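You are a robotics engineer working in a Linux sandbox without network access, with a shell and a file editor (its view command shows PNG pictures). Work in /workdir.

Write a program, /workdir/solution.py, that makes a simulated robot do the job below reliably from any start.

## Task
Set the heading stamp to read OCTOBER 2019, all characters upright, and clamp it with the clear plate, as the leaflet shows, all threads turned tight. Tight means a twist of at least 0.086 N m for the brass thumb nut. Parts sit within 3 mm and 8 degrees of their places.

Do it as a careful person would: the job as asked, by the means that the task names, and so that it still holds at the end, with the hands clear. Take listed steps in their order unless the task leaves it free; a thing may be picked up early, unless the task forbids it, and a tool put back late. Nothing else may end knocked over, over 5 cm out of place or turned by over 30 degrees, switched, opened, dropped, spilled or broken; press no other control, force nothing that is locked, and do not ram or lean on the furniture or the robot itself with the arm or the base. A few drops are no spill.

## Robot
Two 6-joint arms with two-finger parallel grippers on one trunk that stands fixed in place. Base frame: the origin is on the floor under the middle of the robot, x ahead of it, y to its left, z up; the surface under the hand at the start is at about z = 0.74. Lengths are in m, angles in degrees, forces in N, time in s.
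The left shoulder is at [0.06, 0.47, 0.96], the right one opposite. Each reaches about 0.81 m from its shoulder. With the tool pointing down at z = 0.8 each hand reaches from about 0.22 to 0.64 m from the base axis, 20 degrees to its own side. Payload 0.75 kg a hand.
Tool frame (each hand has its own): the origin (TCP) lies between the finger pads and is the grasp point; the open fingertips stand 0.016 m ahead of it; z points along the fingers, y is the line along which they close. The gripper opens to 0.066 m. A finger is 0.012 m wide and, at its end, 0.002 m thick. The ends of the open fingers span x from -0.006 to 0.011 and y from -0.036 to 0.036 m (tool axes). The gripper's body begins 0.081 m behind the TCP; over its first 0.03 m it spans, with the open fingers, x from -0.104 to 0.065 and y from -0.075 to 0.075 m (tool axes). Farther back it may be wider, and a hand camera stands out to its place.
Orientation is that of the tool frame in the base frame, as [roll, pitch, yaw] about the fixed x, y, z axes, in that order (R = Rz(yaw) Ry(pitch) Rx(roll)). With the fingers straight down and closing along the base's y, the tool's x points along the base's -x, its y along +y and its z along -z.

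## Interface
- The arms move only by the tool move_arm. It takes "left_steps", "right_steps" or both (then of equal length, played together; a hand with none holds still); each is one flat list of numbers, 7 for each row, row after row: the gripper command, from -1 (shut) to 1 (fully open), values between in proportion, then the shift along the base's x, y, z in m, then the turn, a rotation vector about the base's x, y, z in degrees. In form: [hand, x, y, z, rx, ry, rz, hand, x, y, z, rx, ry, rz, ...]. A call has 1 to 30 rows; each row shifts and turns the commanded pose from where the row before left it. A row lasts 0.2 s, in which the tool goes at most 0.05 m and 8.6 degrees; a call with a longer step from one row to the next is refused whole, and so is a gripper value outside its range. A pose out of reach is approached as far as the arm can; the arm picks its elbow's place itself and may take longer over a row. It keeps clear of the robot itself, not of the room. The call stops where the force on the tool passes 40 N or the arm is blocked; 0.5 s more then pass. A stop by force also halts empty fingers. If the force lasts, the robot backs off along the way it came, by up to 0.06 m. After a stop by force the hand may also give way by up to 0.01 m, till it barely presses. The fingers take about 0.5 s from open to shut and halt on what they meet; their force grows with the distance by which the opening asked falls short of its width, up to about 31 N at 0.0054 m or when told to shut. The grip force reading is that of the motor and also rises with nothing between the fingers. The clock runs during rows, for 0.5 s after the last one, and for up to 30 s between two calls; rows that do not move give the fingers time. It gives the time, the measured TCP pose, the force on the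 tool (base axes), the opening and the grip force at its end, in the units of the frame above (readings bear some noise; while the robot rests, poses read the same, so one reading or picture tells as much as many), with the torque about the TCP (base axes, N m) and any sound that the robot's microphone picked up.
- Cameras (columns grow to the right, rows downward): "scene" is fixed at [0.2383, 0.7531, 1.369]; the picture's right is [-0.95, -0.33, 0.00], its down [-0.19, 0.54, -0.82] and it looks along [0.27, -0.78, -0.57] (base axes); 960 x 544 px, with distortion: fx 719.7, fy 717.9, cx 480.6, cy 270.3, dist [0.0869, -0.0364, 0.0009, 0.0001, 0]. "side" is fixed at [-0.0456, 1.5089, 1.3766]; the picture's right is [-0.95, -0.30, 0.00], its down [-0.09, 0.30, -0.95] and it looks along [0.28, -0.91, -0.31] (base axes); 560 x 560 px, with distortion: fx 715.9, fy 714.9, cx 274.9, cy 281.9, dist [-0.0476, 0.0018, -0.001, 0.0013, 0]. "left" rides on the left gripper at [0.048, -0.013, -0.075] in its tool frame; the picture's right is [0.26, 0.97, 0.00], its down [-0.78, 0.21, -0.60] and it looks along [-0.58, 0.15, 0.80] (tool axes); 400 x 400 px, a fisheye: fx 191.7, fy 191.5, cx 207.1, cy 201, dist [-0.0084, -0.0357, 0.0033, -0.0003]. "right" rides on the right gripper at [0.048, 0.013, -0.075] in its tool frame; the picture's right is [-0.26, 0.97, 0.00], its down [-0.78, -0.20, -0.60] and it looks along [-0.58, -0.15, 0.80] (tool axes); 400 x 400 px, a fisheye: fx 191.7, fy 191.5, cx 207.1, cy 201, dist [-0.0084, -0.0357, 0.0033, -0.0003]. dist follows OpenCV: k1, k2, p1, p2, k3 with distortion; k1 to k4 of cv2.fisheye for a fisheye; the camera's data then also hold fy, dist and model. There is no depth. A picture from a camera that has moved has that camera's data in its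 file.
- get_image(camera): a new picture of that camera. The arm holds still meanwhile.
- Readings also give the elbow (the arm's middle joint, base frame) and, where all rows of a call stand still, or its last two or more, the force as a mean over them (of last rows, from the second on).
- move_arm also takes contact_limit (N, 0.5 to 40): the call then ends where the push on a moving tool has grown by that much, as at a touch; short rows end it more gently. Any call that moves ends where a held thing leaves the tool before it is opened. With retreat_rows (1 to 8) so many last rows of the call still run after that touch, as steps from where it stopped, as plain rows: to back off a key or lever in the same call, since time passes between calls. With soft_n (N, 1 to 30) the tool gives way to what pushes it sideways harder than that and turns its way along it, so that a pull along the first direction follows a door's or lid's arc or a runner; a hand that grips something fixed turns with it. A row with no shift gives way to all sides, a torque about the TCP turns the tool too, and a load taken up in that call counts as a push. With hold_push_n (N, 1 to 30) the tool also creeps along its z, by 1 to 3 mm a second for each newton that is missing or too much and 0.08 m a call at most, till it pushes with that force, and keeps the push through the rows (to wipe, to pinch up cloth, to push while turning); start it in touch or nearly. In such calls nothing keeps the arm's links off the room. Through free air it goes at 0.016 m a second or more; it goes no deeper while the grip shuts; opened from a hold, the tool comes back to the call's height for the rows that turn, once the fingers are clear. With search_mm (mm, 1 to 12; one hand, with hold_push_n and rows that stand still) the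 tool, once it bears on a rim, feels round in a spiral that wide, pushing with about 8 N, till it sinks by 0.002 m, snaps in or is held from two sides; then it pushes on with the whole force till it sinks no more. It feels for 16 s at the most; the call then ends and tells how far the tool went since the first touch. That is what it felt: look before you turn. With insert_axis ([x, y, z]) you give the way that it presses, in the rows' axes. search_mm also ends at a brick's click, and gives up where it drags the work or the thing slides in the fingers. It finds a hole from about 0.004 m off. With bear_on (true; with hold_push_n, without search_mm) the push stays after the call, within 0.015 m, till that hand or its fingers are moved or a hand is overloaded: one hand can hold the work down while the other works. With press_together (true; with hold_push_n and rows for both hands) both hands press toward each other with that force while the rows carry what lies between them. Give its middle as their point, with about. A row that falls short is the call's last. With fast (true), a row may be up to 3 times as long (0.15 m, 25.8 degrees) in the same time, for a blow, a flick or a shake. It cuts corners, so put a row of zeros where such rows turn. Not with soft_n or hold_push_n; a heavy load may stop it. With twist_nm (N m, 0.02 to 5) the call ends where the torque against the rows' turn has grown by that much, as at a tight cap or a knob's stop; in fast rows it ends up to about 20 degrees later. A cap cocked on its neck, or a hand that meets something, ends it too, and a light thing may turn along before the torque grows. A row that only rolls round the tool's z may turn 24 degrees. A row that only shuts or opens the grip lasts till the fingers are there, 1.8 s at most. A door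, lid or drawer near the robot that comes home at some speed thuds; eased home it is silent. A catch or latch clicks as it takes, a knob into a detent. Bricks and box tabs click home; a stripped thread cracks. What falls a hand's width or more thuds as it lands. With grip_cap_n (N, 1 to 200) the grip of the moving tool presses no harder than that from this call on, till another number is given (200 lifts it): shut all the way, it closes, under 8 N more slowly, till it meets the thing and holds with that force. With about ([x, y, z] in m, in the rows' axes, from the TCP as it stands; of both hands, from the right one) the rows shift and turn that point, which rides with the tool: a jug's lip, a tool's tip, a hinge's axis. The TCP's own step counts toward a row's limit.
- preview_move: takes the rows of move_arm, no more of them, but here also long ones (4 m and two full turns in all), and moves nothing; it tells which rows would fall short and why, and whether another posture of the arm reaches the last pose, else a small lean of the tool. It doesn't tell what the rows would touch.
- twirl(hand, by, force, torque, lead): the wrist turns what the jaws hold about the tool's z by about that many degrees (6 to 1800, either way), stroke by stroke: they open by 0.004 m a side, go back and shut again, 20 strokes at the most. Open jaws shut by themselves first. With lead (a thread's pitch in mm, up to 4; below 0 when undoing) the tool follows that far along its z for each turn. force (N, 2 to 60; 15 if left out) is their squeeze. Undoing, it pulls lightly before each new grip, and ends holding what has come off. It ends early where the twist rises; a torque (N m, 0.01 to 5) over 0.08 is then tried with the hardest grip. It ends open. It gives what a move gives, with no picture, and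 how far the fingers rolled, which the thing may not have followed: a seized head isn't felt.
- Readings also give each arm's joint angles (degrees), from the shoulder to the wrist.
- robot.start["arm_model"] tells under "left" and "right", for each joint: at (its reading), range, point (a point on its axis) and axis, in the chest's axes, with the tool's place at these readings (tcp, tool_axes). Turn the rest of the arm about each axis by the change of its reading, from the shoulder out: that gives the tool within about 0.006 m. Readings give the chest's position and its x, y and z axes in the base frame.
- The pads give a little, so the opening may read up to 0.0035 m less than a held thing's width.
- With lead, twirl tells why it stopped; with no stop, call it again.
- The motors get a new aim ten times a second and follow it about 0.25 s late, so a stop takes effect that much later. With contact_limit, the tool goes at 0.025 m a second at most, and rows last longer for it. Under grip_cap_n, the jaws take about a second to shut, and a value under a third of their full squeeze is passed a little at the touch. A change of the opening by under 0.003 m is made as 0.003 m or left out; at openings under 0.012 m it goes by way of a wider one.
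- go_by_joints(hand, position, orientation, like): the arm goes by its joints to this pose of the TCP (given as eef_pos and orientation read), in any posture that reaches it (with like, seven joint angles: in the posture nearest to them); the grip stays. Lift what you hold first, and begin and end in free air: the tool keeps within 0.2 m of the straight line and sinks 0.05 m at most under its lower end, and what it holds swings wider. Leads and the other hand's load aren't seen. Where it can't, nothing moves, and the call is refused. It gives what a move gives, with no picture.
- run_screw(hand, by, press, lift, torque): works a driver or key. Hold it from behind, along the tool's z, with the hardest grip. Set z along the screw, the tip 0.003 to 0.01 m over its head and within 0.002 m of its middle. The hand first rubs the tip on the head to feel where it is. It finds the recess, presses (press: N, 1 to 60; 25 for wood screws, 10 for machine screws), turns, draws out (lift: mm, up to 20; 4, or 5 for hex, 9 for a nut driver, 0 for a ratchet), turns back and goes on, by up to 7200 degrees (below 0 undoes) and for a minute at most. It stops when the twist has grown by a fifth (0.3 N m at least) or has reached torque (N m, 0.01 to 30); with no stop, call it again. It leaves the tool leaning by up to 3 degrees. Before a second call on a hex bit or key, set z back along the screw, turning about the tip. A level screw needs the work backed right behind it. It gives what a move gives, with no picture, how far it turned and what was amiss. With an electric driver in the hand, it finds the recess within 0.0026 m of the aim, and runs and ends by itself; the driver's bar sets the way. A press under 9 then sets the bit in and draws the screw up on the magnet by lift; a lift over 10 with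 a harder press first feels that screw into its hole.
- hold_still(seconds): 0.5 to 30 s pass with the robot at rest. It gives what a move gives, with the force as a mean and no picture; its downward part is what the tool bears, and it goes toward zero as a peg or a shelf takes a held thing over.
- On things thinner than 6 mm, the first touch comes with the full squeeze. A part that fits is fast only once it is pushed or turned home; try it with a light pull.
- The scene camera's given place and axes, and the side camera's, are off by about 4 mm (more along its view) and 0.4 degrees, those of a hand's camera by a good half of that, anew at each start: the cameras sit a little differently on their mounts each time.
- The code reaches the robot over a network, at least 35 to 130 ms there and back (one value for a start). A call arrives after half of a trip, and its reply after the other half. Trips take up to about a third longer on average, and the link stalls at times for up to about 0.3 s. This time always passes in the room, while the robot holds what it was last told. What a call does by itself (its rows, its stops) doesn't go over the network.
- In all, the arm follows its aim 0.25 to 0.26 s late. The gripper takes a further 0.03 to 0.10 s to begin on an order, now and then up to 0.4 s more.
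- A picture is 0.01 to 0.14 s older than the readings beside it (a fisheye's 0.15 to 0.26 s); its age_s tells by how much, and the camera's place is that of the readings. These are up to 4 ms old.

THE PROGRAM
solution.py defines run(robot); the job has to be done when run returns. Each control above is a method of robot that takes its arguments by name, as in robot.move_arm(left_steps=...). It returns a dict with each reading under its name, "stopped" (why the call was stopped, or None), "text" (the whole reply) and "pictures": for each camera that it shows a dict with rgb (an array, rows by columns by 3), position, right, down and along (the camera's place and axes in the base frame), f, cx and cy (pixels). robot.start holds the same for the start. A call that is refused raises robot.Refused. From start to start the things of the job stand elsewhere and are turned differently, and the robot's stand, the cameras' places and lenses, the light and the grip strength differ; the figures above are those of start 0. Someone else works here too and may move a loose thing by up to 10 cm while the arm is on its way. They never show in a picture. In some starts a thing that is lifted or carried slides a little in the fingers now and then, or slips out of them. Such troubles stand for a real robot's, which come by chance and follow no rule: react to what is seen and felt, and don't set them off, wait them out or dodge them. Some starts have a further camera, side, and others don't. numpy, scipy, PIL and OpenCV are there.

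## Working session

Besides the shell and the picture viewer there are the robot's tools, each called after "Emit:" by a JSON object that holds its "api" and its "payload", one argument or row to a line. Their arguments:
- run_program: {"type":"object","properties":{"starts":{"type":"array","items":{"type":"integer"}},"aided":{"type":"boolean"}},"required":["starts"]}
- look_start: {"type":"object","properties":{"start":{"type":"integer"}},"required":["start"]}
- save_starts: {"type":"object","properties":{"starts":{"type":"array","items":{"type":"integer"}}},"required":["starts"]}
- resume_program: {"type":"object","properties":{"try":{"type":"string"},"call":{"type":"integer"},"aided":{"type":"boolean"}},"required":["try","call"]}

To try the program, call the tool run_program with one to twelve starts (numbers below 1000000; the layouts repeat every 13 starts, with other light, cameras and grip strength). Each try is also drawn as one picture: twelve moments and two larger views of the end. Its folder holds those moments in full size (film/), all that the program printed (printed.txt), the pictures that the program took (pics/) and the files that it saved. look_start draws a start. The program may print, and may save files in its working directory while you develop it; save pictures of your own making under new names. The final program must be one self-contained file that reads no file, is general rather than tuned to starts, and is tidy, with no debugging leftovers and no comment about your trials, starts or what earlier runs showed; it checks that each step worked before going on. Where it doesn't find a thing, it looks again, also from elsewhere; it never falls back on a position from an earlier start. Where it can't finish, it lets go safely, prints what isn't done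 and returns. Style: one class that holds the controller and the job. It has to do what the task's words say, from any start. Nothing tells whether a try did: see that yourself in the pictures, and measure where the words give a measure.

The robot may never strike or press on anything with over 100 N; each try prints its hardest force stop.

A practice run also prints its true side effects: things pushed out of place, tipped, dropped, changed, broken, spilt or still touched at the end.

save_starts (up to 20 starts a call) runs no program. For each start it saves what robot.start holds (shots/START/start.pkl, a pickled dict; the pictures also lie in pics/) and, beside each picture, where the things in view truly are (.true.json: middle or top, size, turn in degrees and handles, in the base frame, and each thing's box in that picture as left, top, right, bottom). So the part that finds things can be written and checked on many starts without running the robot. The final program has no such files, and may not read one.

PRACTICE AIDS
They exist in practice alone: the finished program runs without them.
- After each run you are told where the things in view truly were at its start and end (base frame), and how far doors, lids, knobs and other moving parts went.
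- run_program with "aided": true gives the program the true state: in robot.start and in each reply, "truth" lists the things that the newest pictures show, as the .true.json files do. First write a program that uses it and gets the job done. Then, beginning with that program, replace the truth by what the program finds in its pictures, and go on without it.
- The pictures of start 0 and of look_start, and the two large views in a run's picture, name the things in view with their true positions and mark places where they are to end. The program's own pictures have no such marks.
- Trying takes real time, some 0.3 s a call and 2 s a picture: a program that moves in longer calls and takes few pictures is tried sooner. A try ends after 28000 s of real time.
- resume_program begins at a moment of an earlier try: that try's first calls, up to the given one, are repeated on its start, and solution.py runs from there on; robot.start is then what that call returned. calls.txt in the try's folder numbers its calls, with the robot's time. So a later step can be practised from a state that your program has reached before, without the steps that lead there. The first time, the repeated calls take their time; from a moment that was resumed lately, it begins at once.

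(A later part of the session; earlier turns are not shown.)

```bash
cd /workdir; cat src/d_calibrate.py src/e_hand.py src/m_motion.py
```

```text
# ---------------------------------------------------------------- calibration

MODEL_SPREAD = np.r_[deg([0.8, 0.5, 0.5, 2.5, 2, 3]), 0.004, 0.0015, 0.0012, [0.0007] * 3, [deg(0.4)] * 3]


def tool_at(arm, q, model=None):
    """Where the tool truly is. An arm's model holds joint offsets, a shift of its base and one of its camera."""
    model = arm.model if model is None else model
    return forward(arm.shoulder + model[6:9], q + model[:6])


def mount_of(arm, model=None):
    return inverse(arm.fingers.pose @ nudge((arm.model if model is None else model)[9:]))


def calibrate(arms, tracks, levels, level_spread):
    """Fits the arms' models so that all sightings of each label agree; gives the labels' poses.

    A track lists (shot, pose in the camera's axes) for a label that has not moved; levels are their heights.
    """
    shots = list({id(shot): shot for track in tracks for shot, _ in track}.values())
    number = {id(shot): k for k, shot in enumerate(shots)}
    label_of, shot_of = np.array([(k, number[id(shot)]) for k, track in enumerate(tracks) for shot, _ in track]).T
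    seen = np.array([label for track in tracks for _, label in track])
    distance, size = norm(seen[:, :3, 3]), len(MODEL_SPREAD)
    stiffness = [np.linalg.cholesky(arm.fingers.firmness).T for arm in arms]

    def cameras(arm, model):
        mount = mount_of(arm, model)
        return np.array([tool_at(arm, shot.q, model) @ mount if shot.arm is arm else 0 * mount for shot in shots])

    def misses(camera, labels):
        camera, labels = camera[shot_of], labels[label_of]
        local = np.einsum("nji,nj->ni", camera[:, :3, :3], labels[:, :3] - camera[:, :3, 3])
        turned = camera[:, :3, :3] @ seen[:, :3, :3]
        yaw = np.arctan2(turned[:, 1, 0] - turned[:, 0, 1], turned[:, 0, 0] + turned[:, 1, 1])
        return np.c_[(unit(local) - unit(seen[:, :3, 3])) / 0.0015, np.log(norm(local) / distance) / 0.04,
                     wrap(yaw - labels[:, 3], np.pi / 2) / (0.2 * distance)].ravel()

    def priors(models, labels):
        return np.r_[(models / MODEL_SPREAD).ravel(), (labels[:, 2] - levels) / level_spread,
                     np.ravel([rigid @ model[9:] for rigid, model in zip(stiffness, models)])]

    def split(x):
        return x[:size * len(arms)].reshape(-1, size), x[size * len(arms):].reshape(-1, 4)

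    firsts = [tool_at(shot.arm, shot.q) @ mount_of(shot.arm) @ label for (shot, label), *_ in tracks]
    x = np.r_[np.ravel([arm.model for arm in arms]),
              np.ravel([[*first[:2, 3], level, yaw_of(first)] for first, level in zip(firsts, levels)])]
    for tolerance in (20, 5, 2, 2):
        known = [cameras(arm, model) for arm, model in zip(arms, split(x)[0])]

        def errors(change):
            models, labels = split(x + change)
            camera = sum(cameras(arm, model) if moved.any() else same
                         for arm, model, moved, same in zip(arms, models, split(change)[0], known))
            return np.r_[misses(camera, labels), priors(models, labels)]

        error, step = errors(0 * x), 0 * x
        slopes = np.array([errors(1e-6 * axis) - error for axis in np.eye(len(x))]).T / 1e-6
        weights = np.ones(len(error))
        for _ in range(6):
            left = norm((error + slopes @ step)[:5 * len(seen)].reshape(-1, 5))
            weights[:5 * len(seen)] = np.repeat(1 / (1 + (left / tolerance) ** 2), 5)
            step = -np.linalg.solve(slopes.T @ (slopes * weights[:, None]) + np.eye(len(x)), slopes.T @ (weights * error))
        x = x + step
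    models, labels = split(x)
    for arm, model in zip(arms, models):
        arm.model = model
    return [standing(label, label[3], label[2]) for label in labels]


# ---------------------------------------------------------------- the hand and its grips

CAMERA_AT = np.array([0.048, 0.0, -0.075])
PAD = np.array([0.003, 0.0, 0.011])  # the point between the pads where things are held


def box_points(box, step):
    """Points on the faces of a box."""
    axes = [np.linspace(low, high, int((high - low) / step) + 2) for low, high in np.transpose(box)]
    points = np.stack(np.meshgrid(*axes), -1).reshape(-1, 3)
    return points[np.any((points == box[0]) | (points == box[1]), 1)]


HAND_BODY = np.vstack([box_points(np.array(box), 0.016) for box in (
    ((-0.035, -0.078, -0.115), (0.035, 0.078, -0.055)), ((0.03, -0.04, -0.11), (0.068, 0.04, -0.072)),
    ((-0.128, -0.035, -0.14), (-0.03, 0.035, -0.088)), ((-0.045, -0.045, -0.24), (0.045, 0.045, -0.14)))])
FRAME_BODY = box_points(np.array(BODIES["frame"][0]) + [[0, 0, 0.002], [0, 0, 0.01]], 0.008)


def hand_points(opening):
    back, across, out, side = np.meshgrid(np.r_[0:0.03:0.004, 0.035:0.07:0.008], np.linspace(0, 1, 4), (0, 1), (-1, 1))
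    x = TIP_X - 0.0051 - 0.33 * back + across * (0.0102 + 0.54 * back)
    fingers = np.stack([x, side * (opening / 2 + out * (0.002 + 0.41 * back)), TIP_Z - back], -1)
    return np.vstack([fingers.reshape(-1, 3), HAND_BODY])


def grip_at(point, heading, lean):
    """The tool's pose in a thing's axes when the pads hold it at this point."""
    axes = pointing(heading, lean)
    return pose(point - axes @ PAD, axes)


def final_grips(kind):
    """The grips in which a thing is mounted: a nut from straight above, the others also with the hand leaning."""
    if kind == "nut":
        return [grip_at(-0.005 * UP, heading, 0) for heading in deg(np.arange(0, 360, 30))]
    depth, first = (0.011, np.pi / 2) if kind == "plate" else (0.008, 0)
    return [grip_at(-depth * UP, first + turn, lean) for turn in (0, np.pi) for lean in deg(np.arange(0, 37, 4))]


def turning_grips(kind, tilt):
    """The grips in which a thing can be turned a quarter nearer to upright; the hand leans far before and after."""
    point, lean = ([-0.0015, 0, -0.013], 55) if kind == "peg" else ([-0.0012, 0, -0.001 - 0.004 * tilt], 52.5)
    lean = deg(lean + 90 * (tilt - 1))
    return [grip_at(point, 0, lean), grip_at(point, np.pi, -lean + deg(15))]


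def carrying_grips(thing):
    """(cost, grip) of the grips in which a thing can be brought to another place on the table.

    Grips that miss a peg's faces or take only its top cost more; they serve at the end of the reach.
    """
    headings, leans, tilt = deg(np.arange(0, 360, 7.5)), deg(np.r_[-30:0:10, 0:56:5]), tilt_of(thing.pose)
    if tilt:
        table = inverse(resting(thing.kind, (0, 0), 0, tilt))
        grips = [(0, table @ grip_at((TABLE + 0.0095) * UP, heading, lean))
                 for heading in headings[::2 if thing.kind == "peg" else 12] for lean in leans]
    else:
        depth = {"peg": 0.011, "nut": 0.006, "plate": 0.009}[thing.kind]
        grips = [(cost, grip_at(about(2, heading) @ point, heading, lean)) for heading in headings for lean in leans
                 for cost, point in [(0, -depth * UP)] + [(0.25, [-0.003, 0, -0.006])] * int(lean > deg(32))]
    return [(cost + 2 * askew(thing.kind, grip), grip) for cost, grip in grips]


def grip_width(kind, grip):
    return np.abs(grip[:3, 1]) @ np.ptp(BODIES["peg"][0], axis=0) if kind == "peg" else 2 * BODIES[kind][0][1][0]


def askew(kind, grip):
    """By what angle a grip misses a peg's faces."""
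    return np.arccos(min(1, np.abs(grip[:3, 1]).max())) * (kind == "peg")


def lean_of(tool):
    return np.arccos(np.clip(-tool[2, 2], -1, 1))


def drawn_back(tool, distance):
    return tool @ pose([0, 0, -distance])


def raised(place, height):
    return shifted(place, height * UP)


# ---------------------------------------------------------------- the robot at work

WORDS = "OCTOBER2019"
SAFE_LEVEL = TABLE + STUD_HEIGHT + 0.012
RUN_UP = deg([0.8, 2, -1.5, -2, -2, 2])  # joint travel before an exact move
STILL = np.zeros(6)
ANY_SIDE = (0, 0.9, -0.9, 2.5, -2.5)  # turns of the wrist for a look
EASY_REACH = 0.582  # from a shoulder, with the fingers straight down
STROKE, SHORT_STROKE, THREAD, LEAD_IN = deg(300), deg(45), 0.001, 0.003
SEATED, TIGHT = 0.06, 0.095  # twists at which a stroke ends
SEAT = STUD_HEIGHT - LEDGE - PEG_HEIGHT - SHEET  # how deep a nut goes onto its stud
RUN_DOWN = 2 * np.pi * ((SEAT - LEAD_IN) / THREAD - 0.3)  # both nuts go this far first, lest one lever the plate up


class Setback(Exception):
    """A step has not worked."""


class StampSetter:
    """Drives the two arms and does the job."""

    def __init__(self, robot):
        self.robot, self.reply = robot, None
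        self.stand = make_thing("stand", np.eye(4), [((-0.3, -0.7, 0), (0.165, 0.7, 0.84))])
        self.things, self.frame, self.old_tracks, self.sweeps = [], None, [], 0
        self.mounted, self.proofread, self.tries = [], False, collections.Counter()
        self.missing, self.lost_at = None, None  # the kind of part that is being sought, and where it was last
        self.arms = [SimpleNamespace(
            name=hand, shoulder=robot.start["arm_model"][hand]["point"][1] + np.round(robot.start["chest position"], 3),
            model=np.zeros(len(MODEL_SPREAD)), fingers=None, opening=FULL_OPENING,
            held=None, grip=None, parked=False, in_step=False) for hand in HANDS]
        self.take_readings(robot.start)
        for arm in self.arms:
            arm.command, arm.sag = arm.q, USUAL_SAG

    # ------------------------------------------------------------ moving

    def take_readings(self, reply):
        for arm in self.arms:
            axes = Rotation.from_euler("xyz", reply[arm.name + "_orientation"], degrees=True).as_matrix()
            arm.q = backward(arm.shoulder, pose(reply[arm.name + "_eef_pos"], axes))[0]
            arm.width = reply[arm.name + "_gripper_width"]
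        self.reply = reply
        return reply

    @staticmethod
    def tool(arm):
        return tool_at(arm, arm.q)

    @staticmethod
    def joints_for(arm, tool):
        return backward(arm.shoulder + arm.model[6:9], tool)[0] - arm.model[:6]

    @staticmethod
    def reaches(arm, tool, spare=0.0):
        q, distance = backward(arm.shoulder + arm.model[6:9], tool)
        return distance < WRIST_REACH - spare and np.all((JOINT_LOW < q - arm.model[:6]) & (q - arm.model[:6] < JOINT_HIGH))

    def clearance(self, tools, points, but=()):
        """How near points that ride on the tool come to the things around; below zero if they meet the table."""
        points = np.vstack([apply(tool, points) for tool in tools])
        if points[:, 2].min() < TABLE:
            return points[:, 2].min() - TABLE
        low = points[points[:, 2] < SAFE_LEVEL + 0.02]
        gaps = [0.03]
        for thing in self.things + [self.stand]:
            near = points if thing.kind in ("leaflet", "stand") else low[norm(low[:, :2] - thing.pose[:2, 3]) < 0.15]
            if len(near) and thing not in but:
                gaps.append(distance_to(thing, near).min())
        return min(gaps)

    @staticmethod
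    def load_points(arm):
        """The hand and what it holds, in the tool's axes."""
        if arm.held is None:
            return hand_points(arm.opening)
        held = np.vstack([box_points(box, 0.02) for box in arm.held.boxes])
        return np.vstack([hand_points(arm.width), apply(inverse(arm.grip), held)])

    @staticmethod
    def grip_command(arm):
        return float(np.clip(2 * arm.opening / FULL_OPENING - 1, -1, 1))

    def send(self, arm, rows, **options):
        """Runs rows on one arm; tells whether they were stopped, which leaves its command unknown."""
        steps = [float(value) for row in rows for value in (self.grip_command(arm), *row)]
        arm.parked = False
        if self.take_readings(self.robot.move_arm(**{arm.name + "_steps": steps}, **options))["stopped"]:
            arm.command, arm.in_step = arm.q, False
        return bool(self.reply["stopped"])

    def get_in_step(self, arm):
        """Tells the arm a whole pose, so that the command which the rows add to is known exactly."""
        arm.sag = np.clip(arm.sag, USUAL_SAG - deg(0.5), USUAL_SAG + deg(0.5))
        tool = forward(arm.shoulder, arm.q + arm.sag)
        try:
            self.take_readings(self.robot.go_by_joints(
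                hand=arm.name, position=tool[:3, 3].tolist(), like=list(self.reply[arm.name + "_joint angles"]),
                orientation=Rotation.from_matrix(tool[:3, :3]).as_euler("xyz", degrees=True).tolist()))
        except self.robot.Refused:
            print("   no sync")  #DBG
            return
        arm.command, arm.in_step = backward(arm.shoulder, tool)[0], not self.reply["stopped"]

    @staticmethod
    def rows_to(arm, command):
        before, after = forward(arm.shoulder, arm.command), forward(arm.shoulder, command)
        shift, turn = after[:3, 3] - before[:3, 3], spin_of(after[:3, :3] @ before[:3, :3].T)
        count = int(max(norm(shift) / 0.045, norm(turn) / deg(8.4))) + 1
        arm.command = command
        return [np.r_[shift, np.degrees(turn)] / count] * count

    def follow(self, arm, path, rest=0, free=False, **options):
        """Runs through joint readings; each joint is aimed ahead by its sag and by what its friction swallows.

        After a move through free air, the friction's share is known and gives the sag anew;
        an unusual sag means that the arm's own command has drifted from the one noted here.
        """
        anchor, lead = arm.q, np.clip(arm.command - arm.sag - arm.q, -STICKING_LEAD, STICKING_LEAD)
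        run, rows = np.zeros(6), []
        for q in path:
            step = q - anchor
            moves, sign = np.abs(step) > deg(0.07), np.sign(step)
            lead = np.where(moves, sign * np.clip(sign * lead, SLIDING_LEAD, STICKING_LEAD), lead)
            run = np.where(moves, np.where(run * step > 0, run, 0) + step, run)
            anchor = np.where(moves, q, anchor)
            rows += self.rows_to(arm, q + lead + arm.sag)
        rows += [STILL] * rest
        for first in range(0, len(rows), 30):
            if self.send(arm, rows[first:first + 30], **options):
                raise Setback(f"the {arm.name} arm has stopped: {self.reply['stopped']}")
        if free:
            lead = np.where(np.abs(run) > 0.7 * np.abs(RUN_UP), np.sign(run) * SLIDING_LEAD, lead)
            arm.sag = np.clip(arm.command - arm.q - lead, -MOST_SAG, MOST_SAG)
            arm.in_step &= np.abs(arm.sag - USUAL_SAG).max() < deg(1.3)

    def line(self, arm, q_from, goal, stride):
        """Joint readings along a straight line; the wrist turns the way its joints allow."""
        q_to, start = self.joints_for(arm, goal), tool_at(arm, q_from)
        turn = max(np.abs(q_to - q_from)[3:].max(), norm(spin_of(goal[:3, :3] @ start[:3, :3].T)))
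        count = int(max(norm(goal[:3, 3] - start[:3, 3]) / stride, turn / deg(7.5))) + 1
        path = []
        for share in np.arange(1, count + 1) / count:
            q = q_from + share * (q_to - q_from)
            tool = pose(start[:3, 3] + share * (goal[:3, 3] - start[:3, 3]), tool_at(arm, q)[:3, :3])
            straight = self.joints_for(arm, tool)
            path.append(straight if self.reaches(arm, tool, -0.003) and abs(straight[5] - q[5]) < 1 else q)
        return path

    def path_through(self, arm, goals, stride=0.04, start=None):
        path = [arm.q if start is None else start]
        for goal in goals:
            path += self.line(arm, path[-1], goal, stride)
        return path[1:]

    def move(self, arm, *goals, stride=0.04, **options):
        self.follow(arm, self.path_through(arm, goals, stride), **options)

    def above(self, arm, tool, level, points):
        """A pose within reach over the tool's in which no point of the hand lies under the level."""
        tool = shifted(tool, UP * max(0, level - apply(tool, points)[:, 2].min()))
        while not self.reaches(arm, tool, -0.003) and norm(tool[:2, 3] - arm.shoulder[:2]) > 0.5:
            tool = shifted(tool, 0.002 * unit((arm.shoulder - tool[:3, 3]) * [1, 1, 0]))
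        return tool

    def travel(self, arm, goal, rest=0):
        """Up, across on a way that is clear, and down; the other arm makes room first."""
        for other in self.arms:
            if other is not arm and not other.parked:
                self.park(other)
        self.cross(arm, goal, rest)

    def cross(self, arm, goal, rest=0):
        points, routes = self.load_points(arm), []
        level = SAFE_LEVEL + (0.03 if arm.held and arm.held.astray else 0)  # a stray may hang askew
        if not arm.in_step:
            self.move(arm, self.above(arm, self.tool(arm), level, points), stride=0.02)
            self.get_in_step(arm)
        for inward, rise in itertools.product((0, 0.07, 0.15), (0, 0.04, 0.1)):
            ends = [self.above(arm, tool, level + rise, points) for tool in (self.tool(arm), goal)]
            pulled = [shifted(end, inward * unit((arm.shoulder - end[:3, 3]) * [1, 1, 0])) for end in ends if inward]
            lift = self.path_through(arm, ends[:1], 0.02)
            across = self.path_through(arm, pulled + ends[1:], start=lift[-1])
            tools = [tool_at(arm, q) for q in across]
            lowest = min(apply(tool, points)[:, 2].min() for tool in tools) - level + 0.018
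            routes.append((min(self.clearance(tools[:-1] or tools, points), lowest), lift + across))
            if routes[-1][0] > 0.01:
                break
        path = max(routes, key=lambda route: route[0])[1]
        down = self.path_through(arm, [goal], 0.02, path[-1])
        self.follow(arm, path + path[-1:] * (len(down) > 1) + down, rest, free=True)

    def park(self, arm):
        self.cross(arm, pose([0.33, 0.95 * arm.shoulder[1], 0.98], pointing(0)))
        arm.parked = True

    def glide(self, arm, gate, *goals, rest=1, back=drawn_back):
        """Comes in to the gate, and without a halt on to the goals.

        Joints at rest break loose in jumps, so all of them take a run-up.
        A glide to the gate alone makes the next one exact.
        """
        q = self.joints_for(arm, gate)
        run = q - self.joints_for(arm, back(gate, 0.025))
        run = np.where(np.abs(run) > deg(0.2), np.sign(run), np.sign(RUN_UP)) * np.maximum(np.abs(run), np.abs(RUN_UP))
        path = [q - run * share for share in (1, 1, 0.8, 0.6, 0.4, 0.2, 0)]
        self.follow(arm, path + self.path_through(arm, goals, 0.005, q), rest, free=not goals)

    def hover(self, arm, tool, back=drawn_back):
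        self.travel(arm, back(tool, 0.02))
        self.glide(arm, tool, rest=3, back=back)

    def feel_down(self, arm, force, width):
        """Lets the held thing feel round for its hole and pushes it in."""
        self.send(arm, [STILL] * 3, hold_push_n=force, search_mm=width, insert_axis=[0, 0, -1])
        arm.command, arm.in_step = arm.q, False

    def set_opening(self, arm, opening):
        arm.opening = opening
        self.send(arm, [STILL])
```

```bash
cd /workdir; cat src/n_world.py
```

```text
    # ------------------------------------------------------------ looking

    def look_pose(self, arm, target, distance, turns):
        """A tool pose from which the hand camera looks down on the target, clear of the fingers."""
        options, points = [], self.load_points(arm)
        for lean, turn in itertools.product(deg(np.arange(0, 56, 5)), turns):
            axes = pointing(bearing(target - arm.shoulder), lean) @ about(2, turn)
            sight = axes @ unit(np.array([-0.18, 0, 1]))
            tool = pose(target - sight * distance - axes @ CAMERA_AT, axes)
            if self.reaches(arm, tool):
                options.append((np.arccos(-sight[2]) + 0.1 * abs(turn), tool))
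        for _, tool in sorted(options, key=lambda option: option[0]):
            if self.clearance([tool], points) > 0.012:
                return tool
        return None

    def nearest_arm(self, point):
        return min(self.arms, key=lambda arm: norm(arm.shoulder[:2] - point[:2]))

    def shoot(self, arm):
        view = make_view(self.robot.get_image(camera=arm.name)["pictures"][arm.name])
        if arm.fingers:
            hide_hand(view, mount_of(arm), arm.width)
        if arm.held:
            hide(view, apply(inverse(arm.grip @ mount_of(arm)), corners_of(arm.held.boxes[0] + [[-0.0025], [0.0025]])), 1)
        return SimpleNamespace(arm=arm, q=arm.q, view=view)

    def shoot_from(self, arm, tool):
        arm.opening = FULL_OPENING if arm.held is None else 0.0
        self.travel(arm, tool, rest=3)
        return self.shoot(arm)

    def shoot_at(self, arm, point, distance, turns):
        for farther in (0, 0.03, 0.06):
            tool = self.look_pose(arm, point, distance + farther, turns)
            if tool is not None:
                return self.shoot_from(arm, tool)
        return None

    @staticmethod
    def camera(shot):
        return tool_at(shot.arm, shot.q) @ mount_of(shot.arm)

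    def sweep(self):
        """Takes pictures of the whole table, each time from other places."""
        offset, self.sweeps = (0, 0.05, -0.05)[self.sweeps % 3], self.sweeps + 1
        for arm, ys in zip(self.arms, ((0.33, 0.18, 0.03), (-0.47, -0.32, -0.17, -0.02))):
            for row, y in enumerate(ys):
                for k, x in enumerate((0.3, 0.42, 0.54, 0.65)[::1 - 2 * (row % 2)]):
                    target = np.array([x - offset / 2, y + offset, TABLE + 0.03])
                    tool = self.look_pose(arm, target, 0.19, [0.45 * ((row + k) % 3 - 1)])
                    if tool is not None:
                        yield self.shoot_from(arm, tool)

    def fit_fingers(self, shots):
        """Finds where each camera sits on its hand from the open fingers, which stay put in all its pictures."""
        for arm in self.arms:
            own = [shot for shot in shots if shot.arm is arm]
            view = SimpleNamespace(**vars(own[0].view))
            view.rgb = np.float32(np.percentile([shot.view.rgb for shot in own], 70, axis=0))
            told = inverse(view.pose) @ forward(arm.shoulder, own[0].q)
            arm.fingers = fit_outline(view, told, finger_marks(), dark_edge, [0.004] * 6, (9, 5, 3, 2))
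            for shot in own:
                hide_hand(shot.view, mount_of(arm), FULL_OPENING)

    def survey(self):
        """Finds all things and, from the labels, how the arms differ from their readings."""
        shots = list(self.sweep())
        self.fit_fingers(shots)
        labels = [(shot, readings) for shot in shots for readings in find_labels(shot.view, self.camera(shot))]
        labels.sort(key=lambda label: norm(label[1][0].pose[:3, 3]))
        for shot, readings in labels:
            self.note_label(shot, readings, 0.04)
        self.recalibrate(0.003)
        self.things = find_furniture([(shot.view, self.camera(shot)) for shot in shots])
        for shot, readings in labels:
            self.note_label(shot, readings)
        self.recalibrate()
        self.frame_by_edges(shots, anywhere=True)
        for shot in shots:
            self.note_loose(shot)

    def recalibrate(self, level_spread=0.0003):
        pegs = [peg for peg in self.things if peg.sightings and self.pocket_of(peg) is None]
        tracks = self.old_tracks + [(peg.pose[2, 3], peg.sightings) for peg in pegs]
        if tracks:
            places = calibrate(self.arms, [[(shot, readings[0].pose) for shot, readings in track] for _, track in tracks],
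                               np.array([level for level, _ in tracks]), level_spread)
            for peg, place in zip(pegs, places[len(self.old_tracks):]):
                peg.pose[:2, 3] = place[:2, 3]

    def forget(self, thing):
        """Takes a thing out of the picture of the table; what was seen of it still serves the calibration."""
        if len(thing.sightings) > 1 and self.pocket_of(thing) is None:
            self.old_tracks.append((thing.pose[2, 3], thing.sightings))
        thing.sightings = []
        self.things = [other for other in self.things if other is not thing]

    def note_label(self, shot, readings, same_glyph_within=0.012):
        camera, label = self.camera(shot), readings[0]
        seen, distance = camera @ label.pose, norm(label.pose[:3, 3])
        racked = any(distance_to(rack, [*seen[:2, 3], TABLE + 0.01]) < 0 for rack in self.things if rack.kind == "rack")
        framed = self.frame is not None and distance_to(self.frame, [*seen[:2, 3], TABLE + 0.01]) < 0
        level = TABLE + PEG_HEIGHT + RACK_FLOOR * racked + LEDGE * framed
        if (racked or framed) and distance < 0.16 and seen[2, 3] > ON_TOP - 0.004:
            level = ON_TOP
        place = standing(on_level(camera, label.pose[:3, 3], level), yaw_of(seen), level)
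        near = [(gap, peg) for peg in self.things if peg.glyph and (gap := norm(peg.pose[:2, 3] - place[:2, 3]))
                < (same_glyph_within if peg.glyph == label.glyph else 0.012)]
        gap, peg = min(near, key=lambda item: item[0]) if near else (0, None)
        if peg is None:
            peg = make_thing("peg", place, votes={})
        elif distance < 0.16 and same_glyph_within < 0.02 and (
                gap > 0.004 or abs(wrap(yaw_of(place) - yaw_of(peg.pose), np.pi / 2)) > deg(8)):
            self.forget(peg)
            peg = make_thing("peg", place, votes={})
        if peg not in self.things:
            self.things.append(peg)
        peg.sightings = peg.sightings + [(shot, readings)]
        self.vote(peg, camera, readings, place if distance < max(0.16, peg.distance) else peg.pose)
        peg.distance, peg.shot = min(distance, peg.distance), shot

    @staticmethod
    def vote(peg, camera, readings, place):
        """Adds a picture's say on a peg's glyph and on which way is up; votes count quarter turns from its pose."""
        def quarters(yaw):
            return round((yaw - yaw_of(peg.pose)) / (np.pi / 2)) % 4

        weight = (0.15 / norm(readings[0].pose[:3, 3])) ** 5
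        for key, score in {(reading.glyph, quarters(yaw_of(camera @ reading.pose))): reading.score
                           for reading in readings[::-1]}.items():
            peg.votes[key] = peg.votes.get(key, 0) + weight * max(0, score - readings[0].score + 0.1)
        peg.glyph, turn = max(peg.votes, key=peg.votes.get)
        peg.votes = {(glyph, (quarter - turn) % 4): vote for (glyph, quarter), vote in peg.votes.items()}
        peg.pose = place @ pose([0, 0, 0], about(2, (turn - quarters(yaw_of(place))) * np.pi / 2))

    def loose_in(self, shot):
        """The parts that a picture shows, but for standing pegs; strays count while a part is missing."""
        camera = self.camera(shot)
        fixed = [thing for thing in self.things if thing.glyph or thing.kind not in FACES]
        parts = find_loose(shot.view, camera, fixed)
        if self.missing:
            known = [thing for thing in self.things if thing in fixed + self.mounted or thing.kind != self.missing]
            parts += [stray for stray in find_astray(shot.view, camera, known, self.missing) if not any(
                tilt_of(part.pose) == tilt_of(stray.pose) and distance_to(part, middle_of(stray)) < 0.005 for part in parts)]
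        return parts

    def note_loose(self, shot):
        for found in self.loose_in(shot):
            found.distance, found.shot = norm(found.pose[:3, 3] - self.camera(shot)[:3, 3]) + 0.1 * (not found.sure), shot
            same = [thing for thing in self.things if thing.kind == found.kind and not thing.glyph
                    and norm((middle_of(thing) - middle_of(found))[:2]) < (0.05 if found.kind == "plate" else 0.016)]
            if not same:
                self.things.append(found)
            elif found.distance < max(0.18, same[0].distance):
                if found.astray and tilt_of(found.pose) == tilt_of(same[0].pose):
                    found.pose = lined_up(found, same[0].pose)
                vars(same[0]).update(vars(found))
            else:
                same[0].shot = shot
            if self.missing: print("   loose", found.kind, found.astray, found.sure, tilt_of(found.pose), np.round(middle_of(found), 3), round(np.degrees(bearing(found.pose[:3, 2]))), round(found.distance, 2), bool(same))  #DBG

    def note(self, shot):
        """Brings what is known of the table up to date with a picture."""
        labels = find_labels(shot.view, self.camera(shot))
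        self.frame_by_labels(shot, labels)
        for readings in labels:
            self.note_label(shot, readings)
        self.note_loose(shot)
        return shot

    def look(self, arm):
        return self.note(self.shoot(arm))

    def look_at(self, arm, point, distance=0.14, turns=ANY_SIDE):
        shot = self.shoot_at(arm, point, distance, turns)
        return shot and self.note(shot)

    def confirm(self, thing):
        """Takes a close look at a thing, if need be from several sides; forgets it if it is not there."""
        point = middle_of(thing) if tilt_of(thing.pose) else thing.pose[:3, 3]
        for turns in (ANY_SIDE, (1.6, 2.6), (-1.6, -2.6)):
            shot = self.look_at(self.nearest_arm(point), point, turns=turns)
            if thing not in self.things:
                return False
            if shot and thing.shot is shot and thing.sure:
                return True
        self.forget(thing)
        self.lost_at = point
        return False

    # ------------------------------------------------------------ the frame

    def pocket_pose(self, k):
        return self.frame.pose @ pose(POCKETS[k] + (PEG_HEIGHT + LEDGE) * UP)

    def pocket_of(self, thing):
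        if self.frame is None or not thing.glyph or thing.pose[2, 3] > ON_TOP - 0.004:
            return None
        gaps = norm((apply(self.frame.pose, POCKETS) - thing.pose[:3, 3])[:, :2])
        return int(np.argmin(gaps)) if gaps.min() < 0.007 else None

    def is_set(self, peg):
        k = self.pocket_of(peg)
        return k is not None and peg.glyph == WORDS[k] and abs(wrap(yaw_of(peg.pose) - yaw_of(self.frame.pose))) < deg(10)

    def riders(self):
        """The things that move along with the frame."""
        return [thing for thing in self.things if thing is not self.frame and thing.kind in ("peg", "plate", "nut")
                and np.all(np.abs(apply(inverse(self.frame.pose), thing.pose[:3, 3])[:2]) < [0.098, 0.033])]

    def put_frame(self, place):
        if self.frame is None:
            self.frame = make_thing("frame", place)
            self.things.append(self.frame)
        print("   frame", np.round((inverse(self.frame.pose) @ place)[:2, 3] * 1e3, 1), round(np.degrees(wrap(yaw_of(place) - yaw_of(self.frame.pose))), 2))  #DBG
        for thing in self.riders():
            thing.pose = place @ inverse(self.frame.pose) @ thing.pose
        self.frame.pose = place

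    def frame_by_labels(self, shot, labels):
        """Corrects the frame's pose from the pegs set in it; tells whether enough of them show."""
        camera, filled = self.camera(shot), [self.pocket_of(peg) for peg in self.things if self.is_set(peg)]
        pairs = [(POCKETS[k], on_level(camera, label.pose[:3, 3], TABLE + LEDGE + PEG_HEIGHT), yaw_of(camera @ label.pose))
                 for label, *_ in labels for k in filled if WORDS[k] == label.glyph]
        agreeing = [[(pocket, seen) for pocket, seen, _ in pairs
                     if norm(about(2, yaw) @ (pocket - start) - (seen - at)) < 0.005] for start, at, yaw in pairs]
        if max(map(len, agreeing), default=0) < 3:
            return False
        pockets, seen = np.array(max(agreeing, key=len)).transpose(1, 0, 2)
        spokes = [(points - points.mean(0))[:, :2] @ [1, 1j] for points in (pockets @ self.frame.pose[:3, :3].T, seen)]
        turn = np.vdot(*spokes)
        yaw = yaw_of(self.frame.pose) + np.angle(turn + 0.004 * (abs(np.angle(turn)) < deg(1.2)))
        self.put_frame(standing(seen.mean(0) - about(2, yaw) @ pockets.mean(0), yaw))
        return True

    def frame_by_edges(self, shots, anywhere=False):
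        """Takes the frame's pose from the best fit of its edges; it takes a better fit to believe that it has moved."""
        fits = []
        for shot in shots:
            camera = self.camera(shot)
            guesses = ([self.frame.pose] if self.frame else []) + (frame_guesses(shot.view, camera) if anywhere else [])
            if guesses:
                fit = best_frame_fit(without(shot.view, camera, [peg for peg in self.things if peg.glyph]), camera, guesses)
                stayed = self.frame and norm(apply(fit.pose, POCKETS) - apply(self.frame.pose, POCKETS)).max() < 0.006
                if (fit.hits > 40 and fit.score > 0.45) if stayed else (fit.hits > 130 and fit.score > 0.64):
                    fits.append(fit)
        if fits:
            self.put_frame(max(fits, key=merit).pose)
        return bool(fits)

    def check_frame(self, shot, anywhere=False):
        """Corrects the frame's pose from a picture; tells whether it shows there."""
        by_labels = self.frame_by_labels(shot, find_labels(shot.view, self.camera(shot)))
        if by_labels and self.mounted:
            return True
        return self.frame_by_edges([shot], anywhere and not by_labels) or by_labels

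    def view_frame(self, arm):
        """Looks at the whole frame from above, if need be all over the table; gives the picture."""
        for distance, turns in ((0.17, (0, 0.9, -0.9)), (0.24, (1.6, -1.6)), (0.3, (0, 0.9, -0.9))):
            shot = self.shoot_at(arm, raised(self.frame.pose, 0.03)[:3, 3], distance, turns)
            if shot and self.check_frame(shot, anywhere=True):
                return shot
        return self.look_for_frame()

    def look_for_frame(self):
        for shot in self.sweep():
            if self.check_frame(shot, anywhere=True):
                return shot
        raise Setback("the frame can't be found")

    def hover_over_frame(self, arm, goal):
        """Hovers at goal(), which goes with the frame, and makes sure of the frame from there; gives the picture."""
        for _ in range(4):
            tool = goal()
            if not self.reaches(arm, tool, -0.003):
                raise Setback("the frame has moved out of reach")
            self.hover(arm, tool, raised)
            shot = self.shoot(arm)
            if not self.check_frame(shot):
                self.view_frame(arm)
                if norm(goal() - tool).max() < 0.02:
                    self.hover(arm, goal(), raised)
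                    return self.shoot(arm)
            elif norm(goal()[:3, 3] - tool[:3, 3]) < 0.005:
                return shot
        raise Setback("the frame doesn't stay put")
```

```bash
cd /workdir; cat src/o_skills.py
```

```text
    # ------------------------------------------------------------ planning

    def strain(self, arm, tool):
        """How awkward a pose is for an arm: by the hand's lean, by stretch and by roll; infinite out of reach."""
        if not (self.reaches(arm, tool) and self.reaches(arm, raised(tool, 0.04), -0.003)):
            return np.inf
        q, reach = backward(arm.shoulder, tool)
        return lean_of(tool) + 15 * max(0, reach - 0.575) + 0.02 * abs(q[5])

    @staticmethod
    def swept(thing, place, grip):
        """Points that the open hand passes on the last of its way to a grip."""
        points = hand_points(grip_width(thing.kind, grip) + 0.01)
        return np.vstack([apply(drawn_back(place @ grip, distance), points) for distance in (0, 0.015, 0.04)])

    def room_for(self, arm, thing, place, grip, but=()):
        """How clear the open hand keeps of other things on its way to this grip, or None if it can't get there."""
        if lean_of(place @ grip) > deg(58) or not self.reaches(arm, place @ grip):
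            return None
        gap = self.clearance([np.eye(4)], self.swept(thing, place, grip), [thing, *but])
        return gap if gap > -0.0015 else None

    def ways_to_take(self, thing, options=None, but=()):
        """(cost, arm, grip) of those options in which a thing can be taken where it is, the best first."""
        options = options or [(cost, arm, grip) for cost, grip in carrying_grips(thing) for arm in self.arms]
        ways = [(cost + self.strain(arm, thing.pose @ grip) + 150 * max(0, 0.006 - gap), arm, grip)
                for cost, arm, grip in options if (gap := self.room_for(arm, thing, thing.pose, grip, but)) is not None]
        return sorted((way for way in ways if way[0] < np.inf), key=lambda way: way[0])

    def ways_to_mount(self, kind, goals):
        """(cost, arm, grip) of the easier ways to bring a kind of thing to one of the goals."""
        ways = [(min(self.strain(arm, goal @ grip) for goal in goals), arm, grip)
                for arm in self.arms for grip in final_grips(kind)]
        best = min(way[0] for way in ways)
        if best == np.inf:
            raise Setback(f"the place of the {kind} is out of reach")
        return sorted((way for way in ways if way[0] < best + 0.25), key=lambda way: way[0])

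    def free_spots(self, thing, near):
        """Places on the table with room all round for a thing, those nearest to a point first."""
        spots = flat_grid(0.16, 0.42, 0.02).reshape(-1, 3) + [0.38, 0, TABLE + 0.005]
        others = [other for other in self.things if other is not thing]
        room = np.min([distance_to(other, spots) for other in others] + [spots[:, 0] - NEAR_EDGE + 0.015], 0)
        spots = spots[room > (0.045 if thing.kind == "plate" else 0.035)]
        return spots[np.argsort(norm(spots[:, :2] - near[:2]))]

    def fits_in(self, thing, place, gap):
        body = np.vstack([box_points(box, 0.02) for box in thing.boxes])
        return self.clearance([raised(place, 0.001)], body, [thing]) > gap and apply(place, body)[:, 0].min() > NEAR_EDGE

    def place_for(self, arm, thing, grip, tilt, spots, useful):
        """The first pose of this tilt on these spots in which an arm can set a thing down, and which is useful."""
        lean = lean_of(resting(thing.kind, (0, 0), 0, tilt) @ grip)
        spots = spots[norm(spots[:, :2] - arm.shoulder[:2]) < WRIST_REACH - 0.012 + WRIST_TO_TCP * np.sin(lean)]
        for spot, yaw in itertools.product(spots[:200], deg(np.arange(0, 360, 30))):
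            place = resting(thing.kind, spot, yaw, tilt)
            if (self.reaches(arm, place @ grip, 0.012) and abs(self.joints_for(arm, place @ grip)[3]) < 0.7 and useful(place)
                    and (self.room_for(arm, thing, place, grip) or 0) > 0.008 and self.fits_in(thing, place, 0.012)):
                return place
        return None

    def stopover(self, thing, near, useful):
        """An arm, a grip and a place on the table to bring a thing to, or None.

        Upright, the place has to be useful. A tipped thing is turned toward upright, or else laid where that can be done;
        so is a stray peg, whose ends are not told apart.
        """
        def good(place):
            return useful(place) if not tilt_of(place) else any(
                self.reaches(arm, place @ grip, 0.04) and (self.room_for(arm, thing, place, grip) or 0) > 0.008
                for arm in self.arms for grip in turning_grips(thing.kind, tilt_of(place)))

        spots, tilt = self.free_spots(thing, near), tilt_of(thing.pose)
        choices = [(tilt, good, self.ways_to_take(thing))]
        if tilt and not (thing.astray and thing.kind == "peg"):
            ways = self.ways_to_take(thing, list(itertools.product([0], self.arms, turning_grips(thing.kind, tilt))))
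            choices[:0] = [(tilt - 1, good, ways), (tilt - 1, lambda place: True, ways)]
        for new_tilt, test, ways in choices:
            for _, arm, grip in ways[:10]:
                place = self.place_for(arm, thing, grip, new_tilt, spots, test)
                if place is not None:
                    return arm, grip, place
        return None

    def loose_parts(self):
        """The things that are yet to be mounted; nothing else may be moved."""
        return [thing for thing in self.things if thing not in self.mounted and (
            thing.kind in ("plate", "nut")
            or thing.kind == "peg" and (thing.glyph or "?") in WORDS + "?" and not self.is_set(thing))]

    def blockers(self, thing):
        """Loose parts that keep the hand from a thing; first those that block the easiest way."""
        parts, ways = [part for part in self.loose_parts() if part is not thing], []
        for cost, _, grip in self.ways_to_take(thing, but=parts):
            points = self.swept(thing, thing.pose, grip)
            blocking = [part for part in parts if distance_to(part, points).min() < 0.002]
            ways.append((cost + 0.5 * len(blocking), blocking))
        return list(dict.fromkeys(part for _, blocking in sorted(ways, key=lambda way: way[0]) for part in blocking))

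    # ------------------------------------------------------------ taking and setting down

    def take(self, arm, thing, grip):
        """Looks at a thing once more from just above, and grips it."""
        planned, hover = thing.pose.copy(), drawn_back(thing.pose @ grip, 0.04)
        look_first = lean_of(hover) > deg(21) or thing.astray
        if look_first and not self.confirm(thing):
            raise Setback(f"the {thing.kind} isn't where it was")
        arm.opening = FULL_OPENING
        self.hover(arm, hover)
        if not look_first and self.look(arm) is not thing.shot and not (thing in self.things and self.confirm(thing)):
            raise Setback(f"the {thing.kind} isn't where it was")
        if tilt_of(thing.pose) != tilt_of(planned):
            raise Setback(f"the {thing.kind} doesn't rest as it seemed to")
        period = np.pi if thing.kind == "plate" else 2 * np.pi
        turn = wrap(yaw_of(thing.pose @ inverse(planned)), period) * (thing.kind != "nut")
        thing.pose = pose(thing.pose[:3, 3], about(2, turn) @ planned[:3, :3])
        room = self.room_for(arm, thing, planned, grip)
        if norm(thing.pose[:3, 3] - planned[:3, 3]) > 0.008 or abs(turn) > deg(10) or room is None:
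            raise Setback(f"things have moved around the {thing.kind}")
        if norm(self.tool(arm)[:3, 3] - hover[:3, 3]) > 0.01:
            arm.opening = FULL_OPENING
            self.hover(arm, hover)
        tool, width = thing.pose @ grip, grip_width(thing.kind, grip)
        wide = arm.opening = width + float(np.clip(2 * room + 0.004, 0.009, 0.016))
        if higher := self.descend(arm, tool, 0.03 * (thing.kind == "plate")):
            thing.pose, thing.astray = raised(thing.pose, higher + 0.006), True
        self.set_opening(arm, 0.0)
        print("   took", arm.name, thing.kind, thing.glyph, "width", arm.width, "lean", round(np.degrees(lean_of(tool))), "room", round(room, 3))  #DBG
        if not 0.012 < arm.width < width + 0.002:
            self.let_go(arm, wide)
            thing.distance = 1.0
            if thing.astray:
                self.forget(thing)
            raise Setback(f"the fingers have missed the {thing.kind}")
        self.forget(thing)
        arm.held, arm.grip = thing, self.squeezed(thing, grip, inverse(thing.pose) @ self.tool(arm))

    @staticmethod
    def squeezed(thing, planned, reached):
        """The grip once the pads have centred a thing and laid its faces to theirs."""
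        off = inverse(planned) @ reached
        turn = spin_of(off[:3, :3]) * [0, 1, thing.kind == "plate"]
        return planned @ pose(PAD + (apply(off, PAD) - PAD) * [1, 0, 1], spin(turn)) @ pose(-PAD)

    def descend(self, arm, tool, slack=0.0):
        """Brings the open fingers to their grip; a part of a near miss is allowed for at the next try.

        They may come to bear on something higher by up to the slack; gives by how much.
        """
        aim = tool
        for _ in range(3):
            self.glide(arm, drawn_back(aim, 0.018), aim)
            miss = apply(self.tool(arm), PAD) - apply(tool, PAD)
            print("   descended", np.round(miss * 1e3, 1))  #DBG
            if norm(miss * [1, 1, 0.8 if miss[2] > 0 else 1]) < 0.003:
                return 0.0
            if 0.006 < miss[2] < slack:
                return miss[2]
            aim = shifted(aim, -0.3 * miss * (norm(miss) < 0.006))
            self.move(arm, drawn_back(tool, 0.03), stride=0.008)
            self.glide(arm, drawn_back(aim, 0.018))
        raise Setback("the fingers don't get down to their grip")

    def let_go(self, arm, opening):
        self.set_opening(arm, opening)
        self.move(arm, drawn_back(self.tool(arm), 0.035), stride=0.008, rest=3)

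    def release(self, arm, place):
        thing, arm.held = arm.held, None
        thing.pose, thing.distance = place, 1.0
        self.things.append(thing)
        self.let_go(arm, arm.width + 0.013)

    def set_down(self, arm, place):
        tool = place @ arm.grip
        self.travel(arm, raised(tool, 0.02))
        self.glide(arm, raised(tool, 0.008), back=raised)
        self.glide(arm, raised(tool, 0.008), raised(tool, -0.0015), back=raised)
        reached = self.tool(arm) @ inverse(arm.grip)
        print("   set down", np.round(place[:2, 3], 3), np.round((reached[:3, 3] - place[:3, 3]) * 1e3, 1))  #DBG
        if arm.held.kind == "peg" and not arm.held.glyph and not tilt_of(place):
            arm.held.glyph, arm.held.votes = "?", {}
        self.release(arm, pose([*reached[:2, 3], place[2, 3]], place[:3, :3]))

    def carry(self, thing, arm, grip, place):
        """Brings a thing to another place on the table, after a look that this is free."""
        self.look_at(arm, np.r_[place[:2, 3], TABLE + 0.02], 0.17)
        if thing not in self.things or not self.fits_in(thing, place, 0.008):
            raise Setback(f"things have moved where the {thing.kind} is to go")
        self.take(arm, thing, grip)
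        self.set_down(arm, place)
        if thing.glyph == "?" or thing.astray or tilt_of(place) or askew(thing.kind, grip) > 0.1:
            self.confirm(thing)

    def move_aside(self, parts, *away_from):
        """Takes the first of these parts that can be had, or one that blocks them, well away from some poses."""
        points = np.array(away_from)[:, :3, 3]
        for _ in range(2):
            for part in parts:
                plan = self.stopover(part, np.r_[0.3, points[0, 1], TABLE],
                                     lambda place: norm(place[:3, 3] - points).min() > 0.19)
                if plan:
                    return self.carry(part, *plan)
            parts = [blocker for part in parts for blocker in self.blockers(part)]
        raise Setback("no way is free for the hand")

    def fetch(self, thing, goals):
        """Takes a thing in a grip in which it can be mounted and gives the arm, or brings it a step nearer to that."""
        def mountable(place):
            return any(self.reaches(arm, place @ grip, 0.01) and (self.room_for(arm, thing, place, grip) or 0) > 0.004
                       for _, arm, grip in mounts[:6])

        mounts, awkward = self.ways_to_mount(thing.kind, goals), thing.astray or tilt_of(thing.pose)
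        for _, arm, grip in [] if awkward else self.ways_to_take(thing, mounts)[:1]:
            self.take(arm, thing, grip)
            return self.empty_hand(arm) if thing.astray else arm
        if not awkward or self.confirm(thing):
            plan = self.stopover(thing, goals[0][:3, 3], mountable)
            if plan:
                self.carry(thing, *plan)
            else:
                self.move_aside(self.blockers(thing), thing.pose)
        return None

    def empty_hand(self, arm):
        """Sets down on the open table what the hand still holds, or notes where it has lost it."""
        thing, here = arm.held, self.tool(arm)[:3, 3]
        self.set_opening(arm, 0.0)
        if arm.width < 0.004:
            arm.held, self.lost_at = None, here
            return
        place = self.place_for(arm, thing, arm.grip, tilt_of(thing.pose), self.free_spots(thing, here), lambda place: True)
        if place is None:
            raise Setback(f"there is no room to set the {thing.kind} down")
        self.set_down(arm, place)
        self.confirm(thing)

    def look_for(self, kind, found):
        """Looks round where a part was last missed, then all over the table, till found() says so."""
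        shifts = [] if self.lost_at is None else [(0, 0), (-0.08, 0), (0, 0.09), (0.08, 0), (0, -0.09)]
        points = [np.r_[self.lost_at[:2] + shift, TABLE + 0.02] for shift in shifts]
        ring = (self.shoot_at(self.nearest_arm(point), point, 0.2, ANY_SIDE) for point in points)
        self.missing = kind
        for shot in filter(None, itertools.chain(ring, self.sweep())):
            self.note(shot)
            for stray in [thing for thing in self.things if thing.astray and thing.shot is shot]:
                self.confirm(stray)
            if found():
                return
        self.lost_at = None
        raise Setback(f"a {kind} can't be found")

    # ------------------------------------------------------------ pegs

    def insert(self, arm, k):
        """Lowers the held peg till its rubber is in the pocket's mouth, and lets it feel its way from there."""
        def goal(height):
            return raised(self.pocket_pose(k), height - LEDGE) @ arm.grip

        def foot():
            return apply(inverse(self.frame.pose) @ self.tool(arm) @ inverse(arm.grip), -PEG_HEIGHT * UP) - POCKETS[k]

        gate, peg = PEG_HEIGHT + 0.007, arm.held
        for lowest, width in ((0.01, 3), (FRAME_HEIGHT - 0.002, 4)):
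            self.hover_over_frame(arm, lambda: goal(gate + 0.003))
            self.glide(arm, goal(gate), goal(lowest), back=raised)
            print("   peck", k, round(np.degrees(lean_of(self.tool(arm)))), np.round(foot() * 1e3, 1), self.reply[arm.name + "_wrist_force"])  #DBG
            self.feel_down(arm, 8, width)
            print("   search", np.round(foot() * 1e3, 1), (self.reply["stopped"] or "")[30:60])  #DBG
            if foot()[2] < 0.009 and norm(foot()[:2]) < 0.005:
                self.release(arm, self.pocket_pose(k))
                if self.look(arm) is not peg.shot and peg in self.things:
                    self.confirm(peg)
                return
        raise Setback("the peg won't go into its pocket")

    def pegs_for(self, glyph):
        """The pegs that may show a glyph: strays, those read so, doubtful ones, then those on their sides."""
        def say(peg):
            return max([0] + [vote for key, vote in peg.votes.items() if key[0] == glyph]) / max([1e-9, *peg.votes.values()])

        loose = [peg for peg in self.things if peg.kind == "peg" and not self.is_set(peg)]
        read = [peg for peg in loose
                if peg.glyph == glyph or peg.glyph and (not peg.votes or say(peg) > 0.3 and peg.distance > 0.16)]
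        read.sort(key=lambda peg: (peg.glyph != glyph, -say(peg), norm(peg.pose[:3, 3] - self.frame.pose[:3, 3])))
        unread = sorted((peg for peg in loose if not peg.glyph), key=lambda peg: not peg.sure)
        return sorted(read + unread, key=lambda peg: not peg.astray)

    def set_peg(self, k):
        def enough():
            return len(self.pegs_for(WORDS[k])) >= sum(not self.pocket_done(j) for j in places)

        places = [j for j, glyph in enumerate(WORDS) if glyph == WORDS[k]]
        for peg in [thing for thing in self.riders() if thing.kind == "peg" and not self.is_set(thing)][:1]:
            if self.confirm(peg) and not self.is_set(peg):
                self.move_aside([peg], peg.pose)
            return
        if not enough():
            return self.look_for("peg", enough)
        peg = self.pegs_for(WORDS[k])[0]
        if peg.glyph not in (None, WORDS[k]):
            self.confirm(peg)
        elif arm := self.fetch(peg, [self.pocket_pose(k)]):
            self.insert(arm, k)
            self.recalibrate()

    def read_words(self):
        """Reads all set pegs once more before the plate covers them."""
        middle = raised(self.frame.pose, PEG_HEIGHT)[:3, 3]
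        shot = self.look_at(self.nearest_arm(middle), middle, 0.15)
        for peg in [peg for peg in self.things if self.is_set(peg) and peg.shot is not shot]:
            if peg.shot is not shot:
                self.confirm(peg)
        self.proofread = all(map(self.pocket_done, range(len(WORDS))))
```

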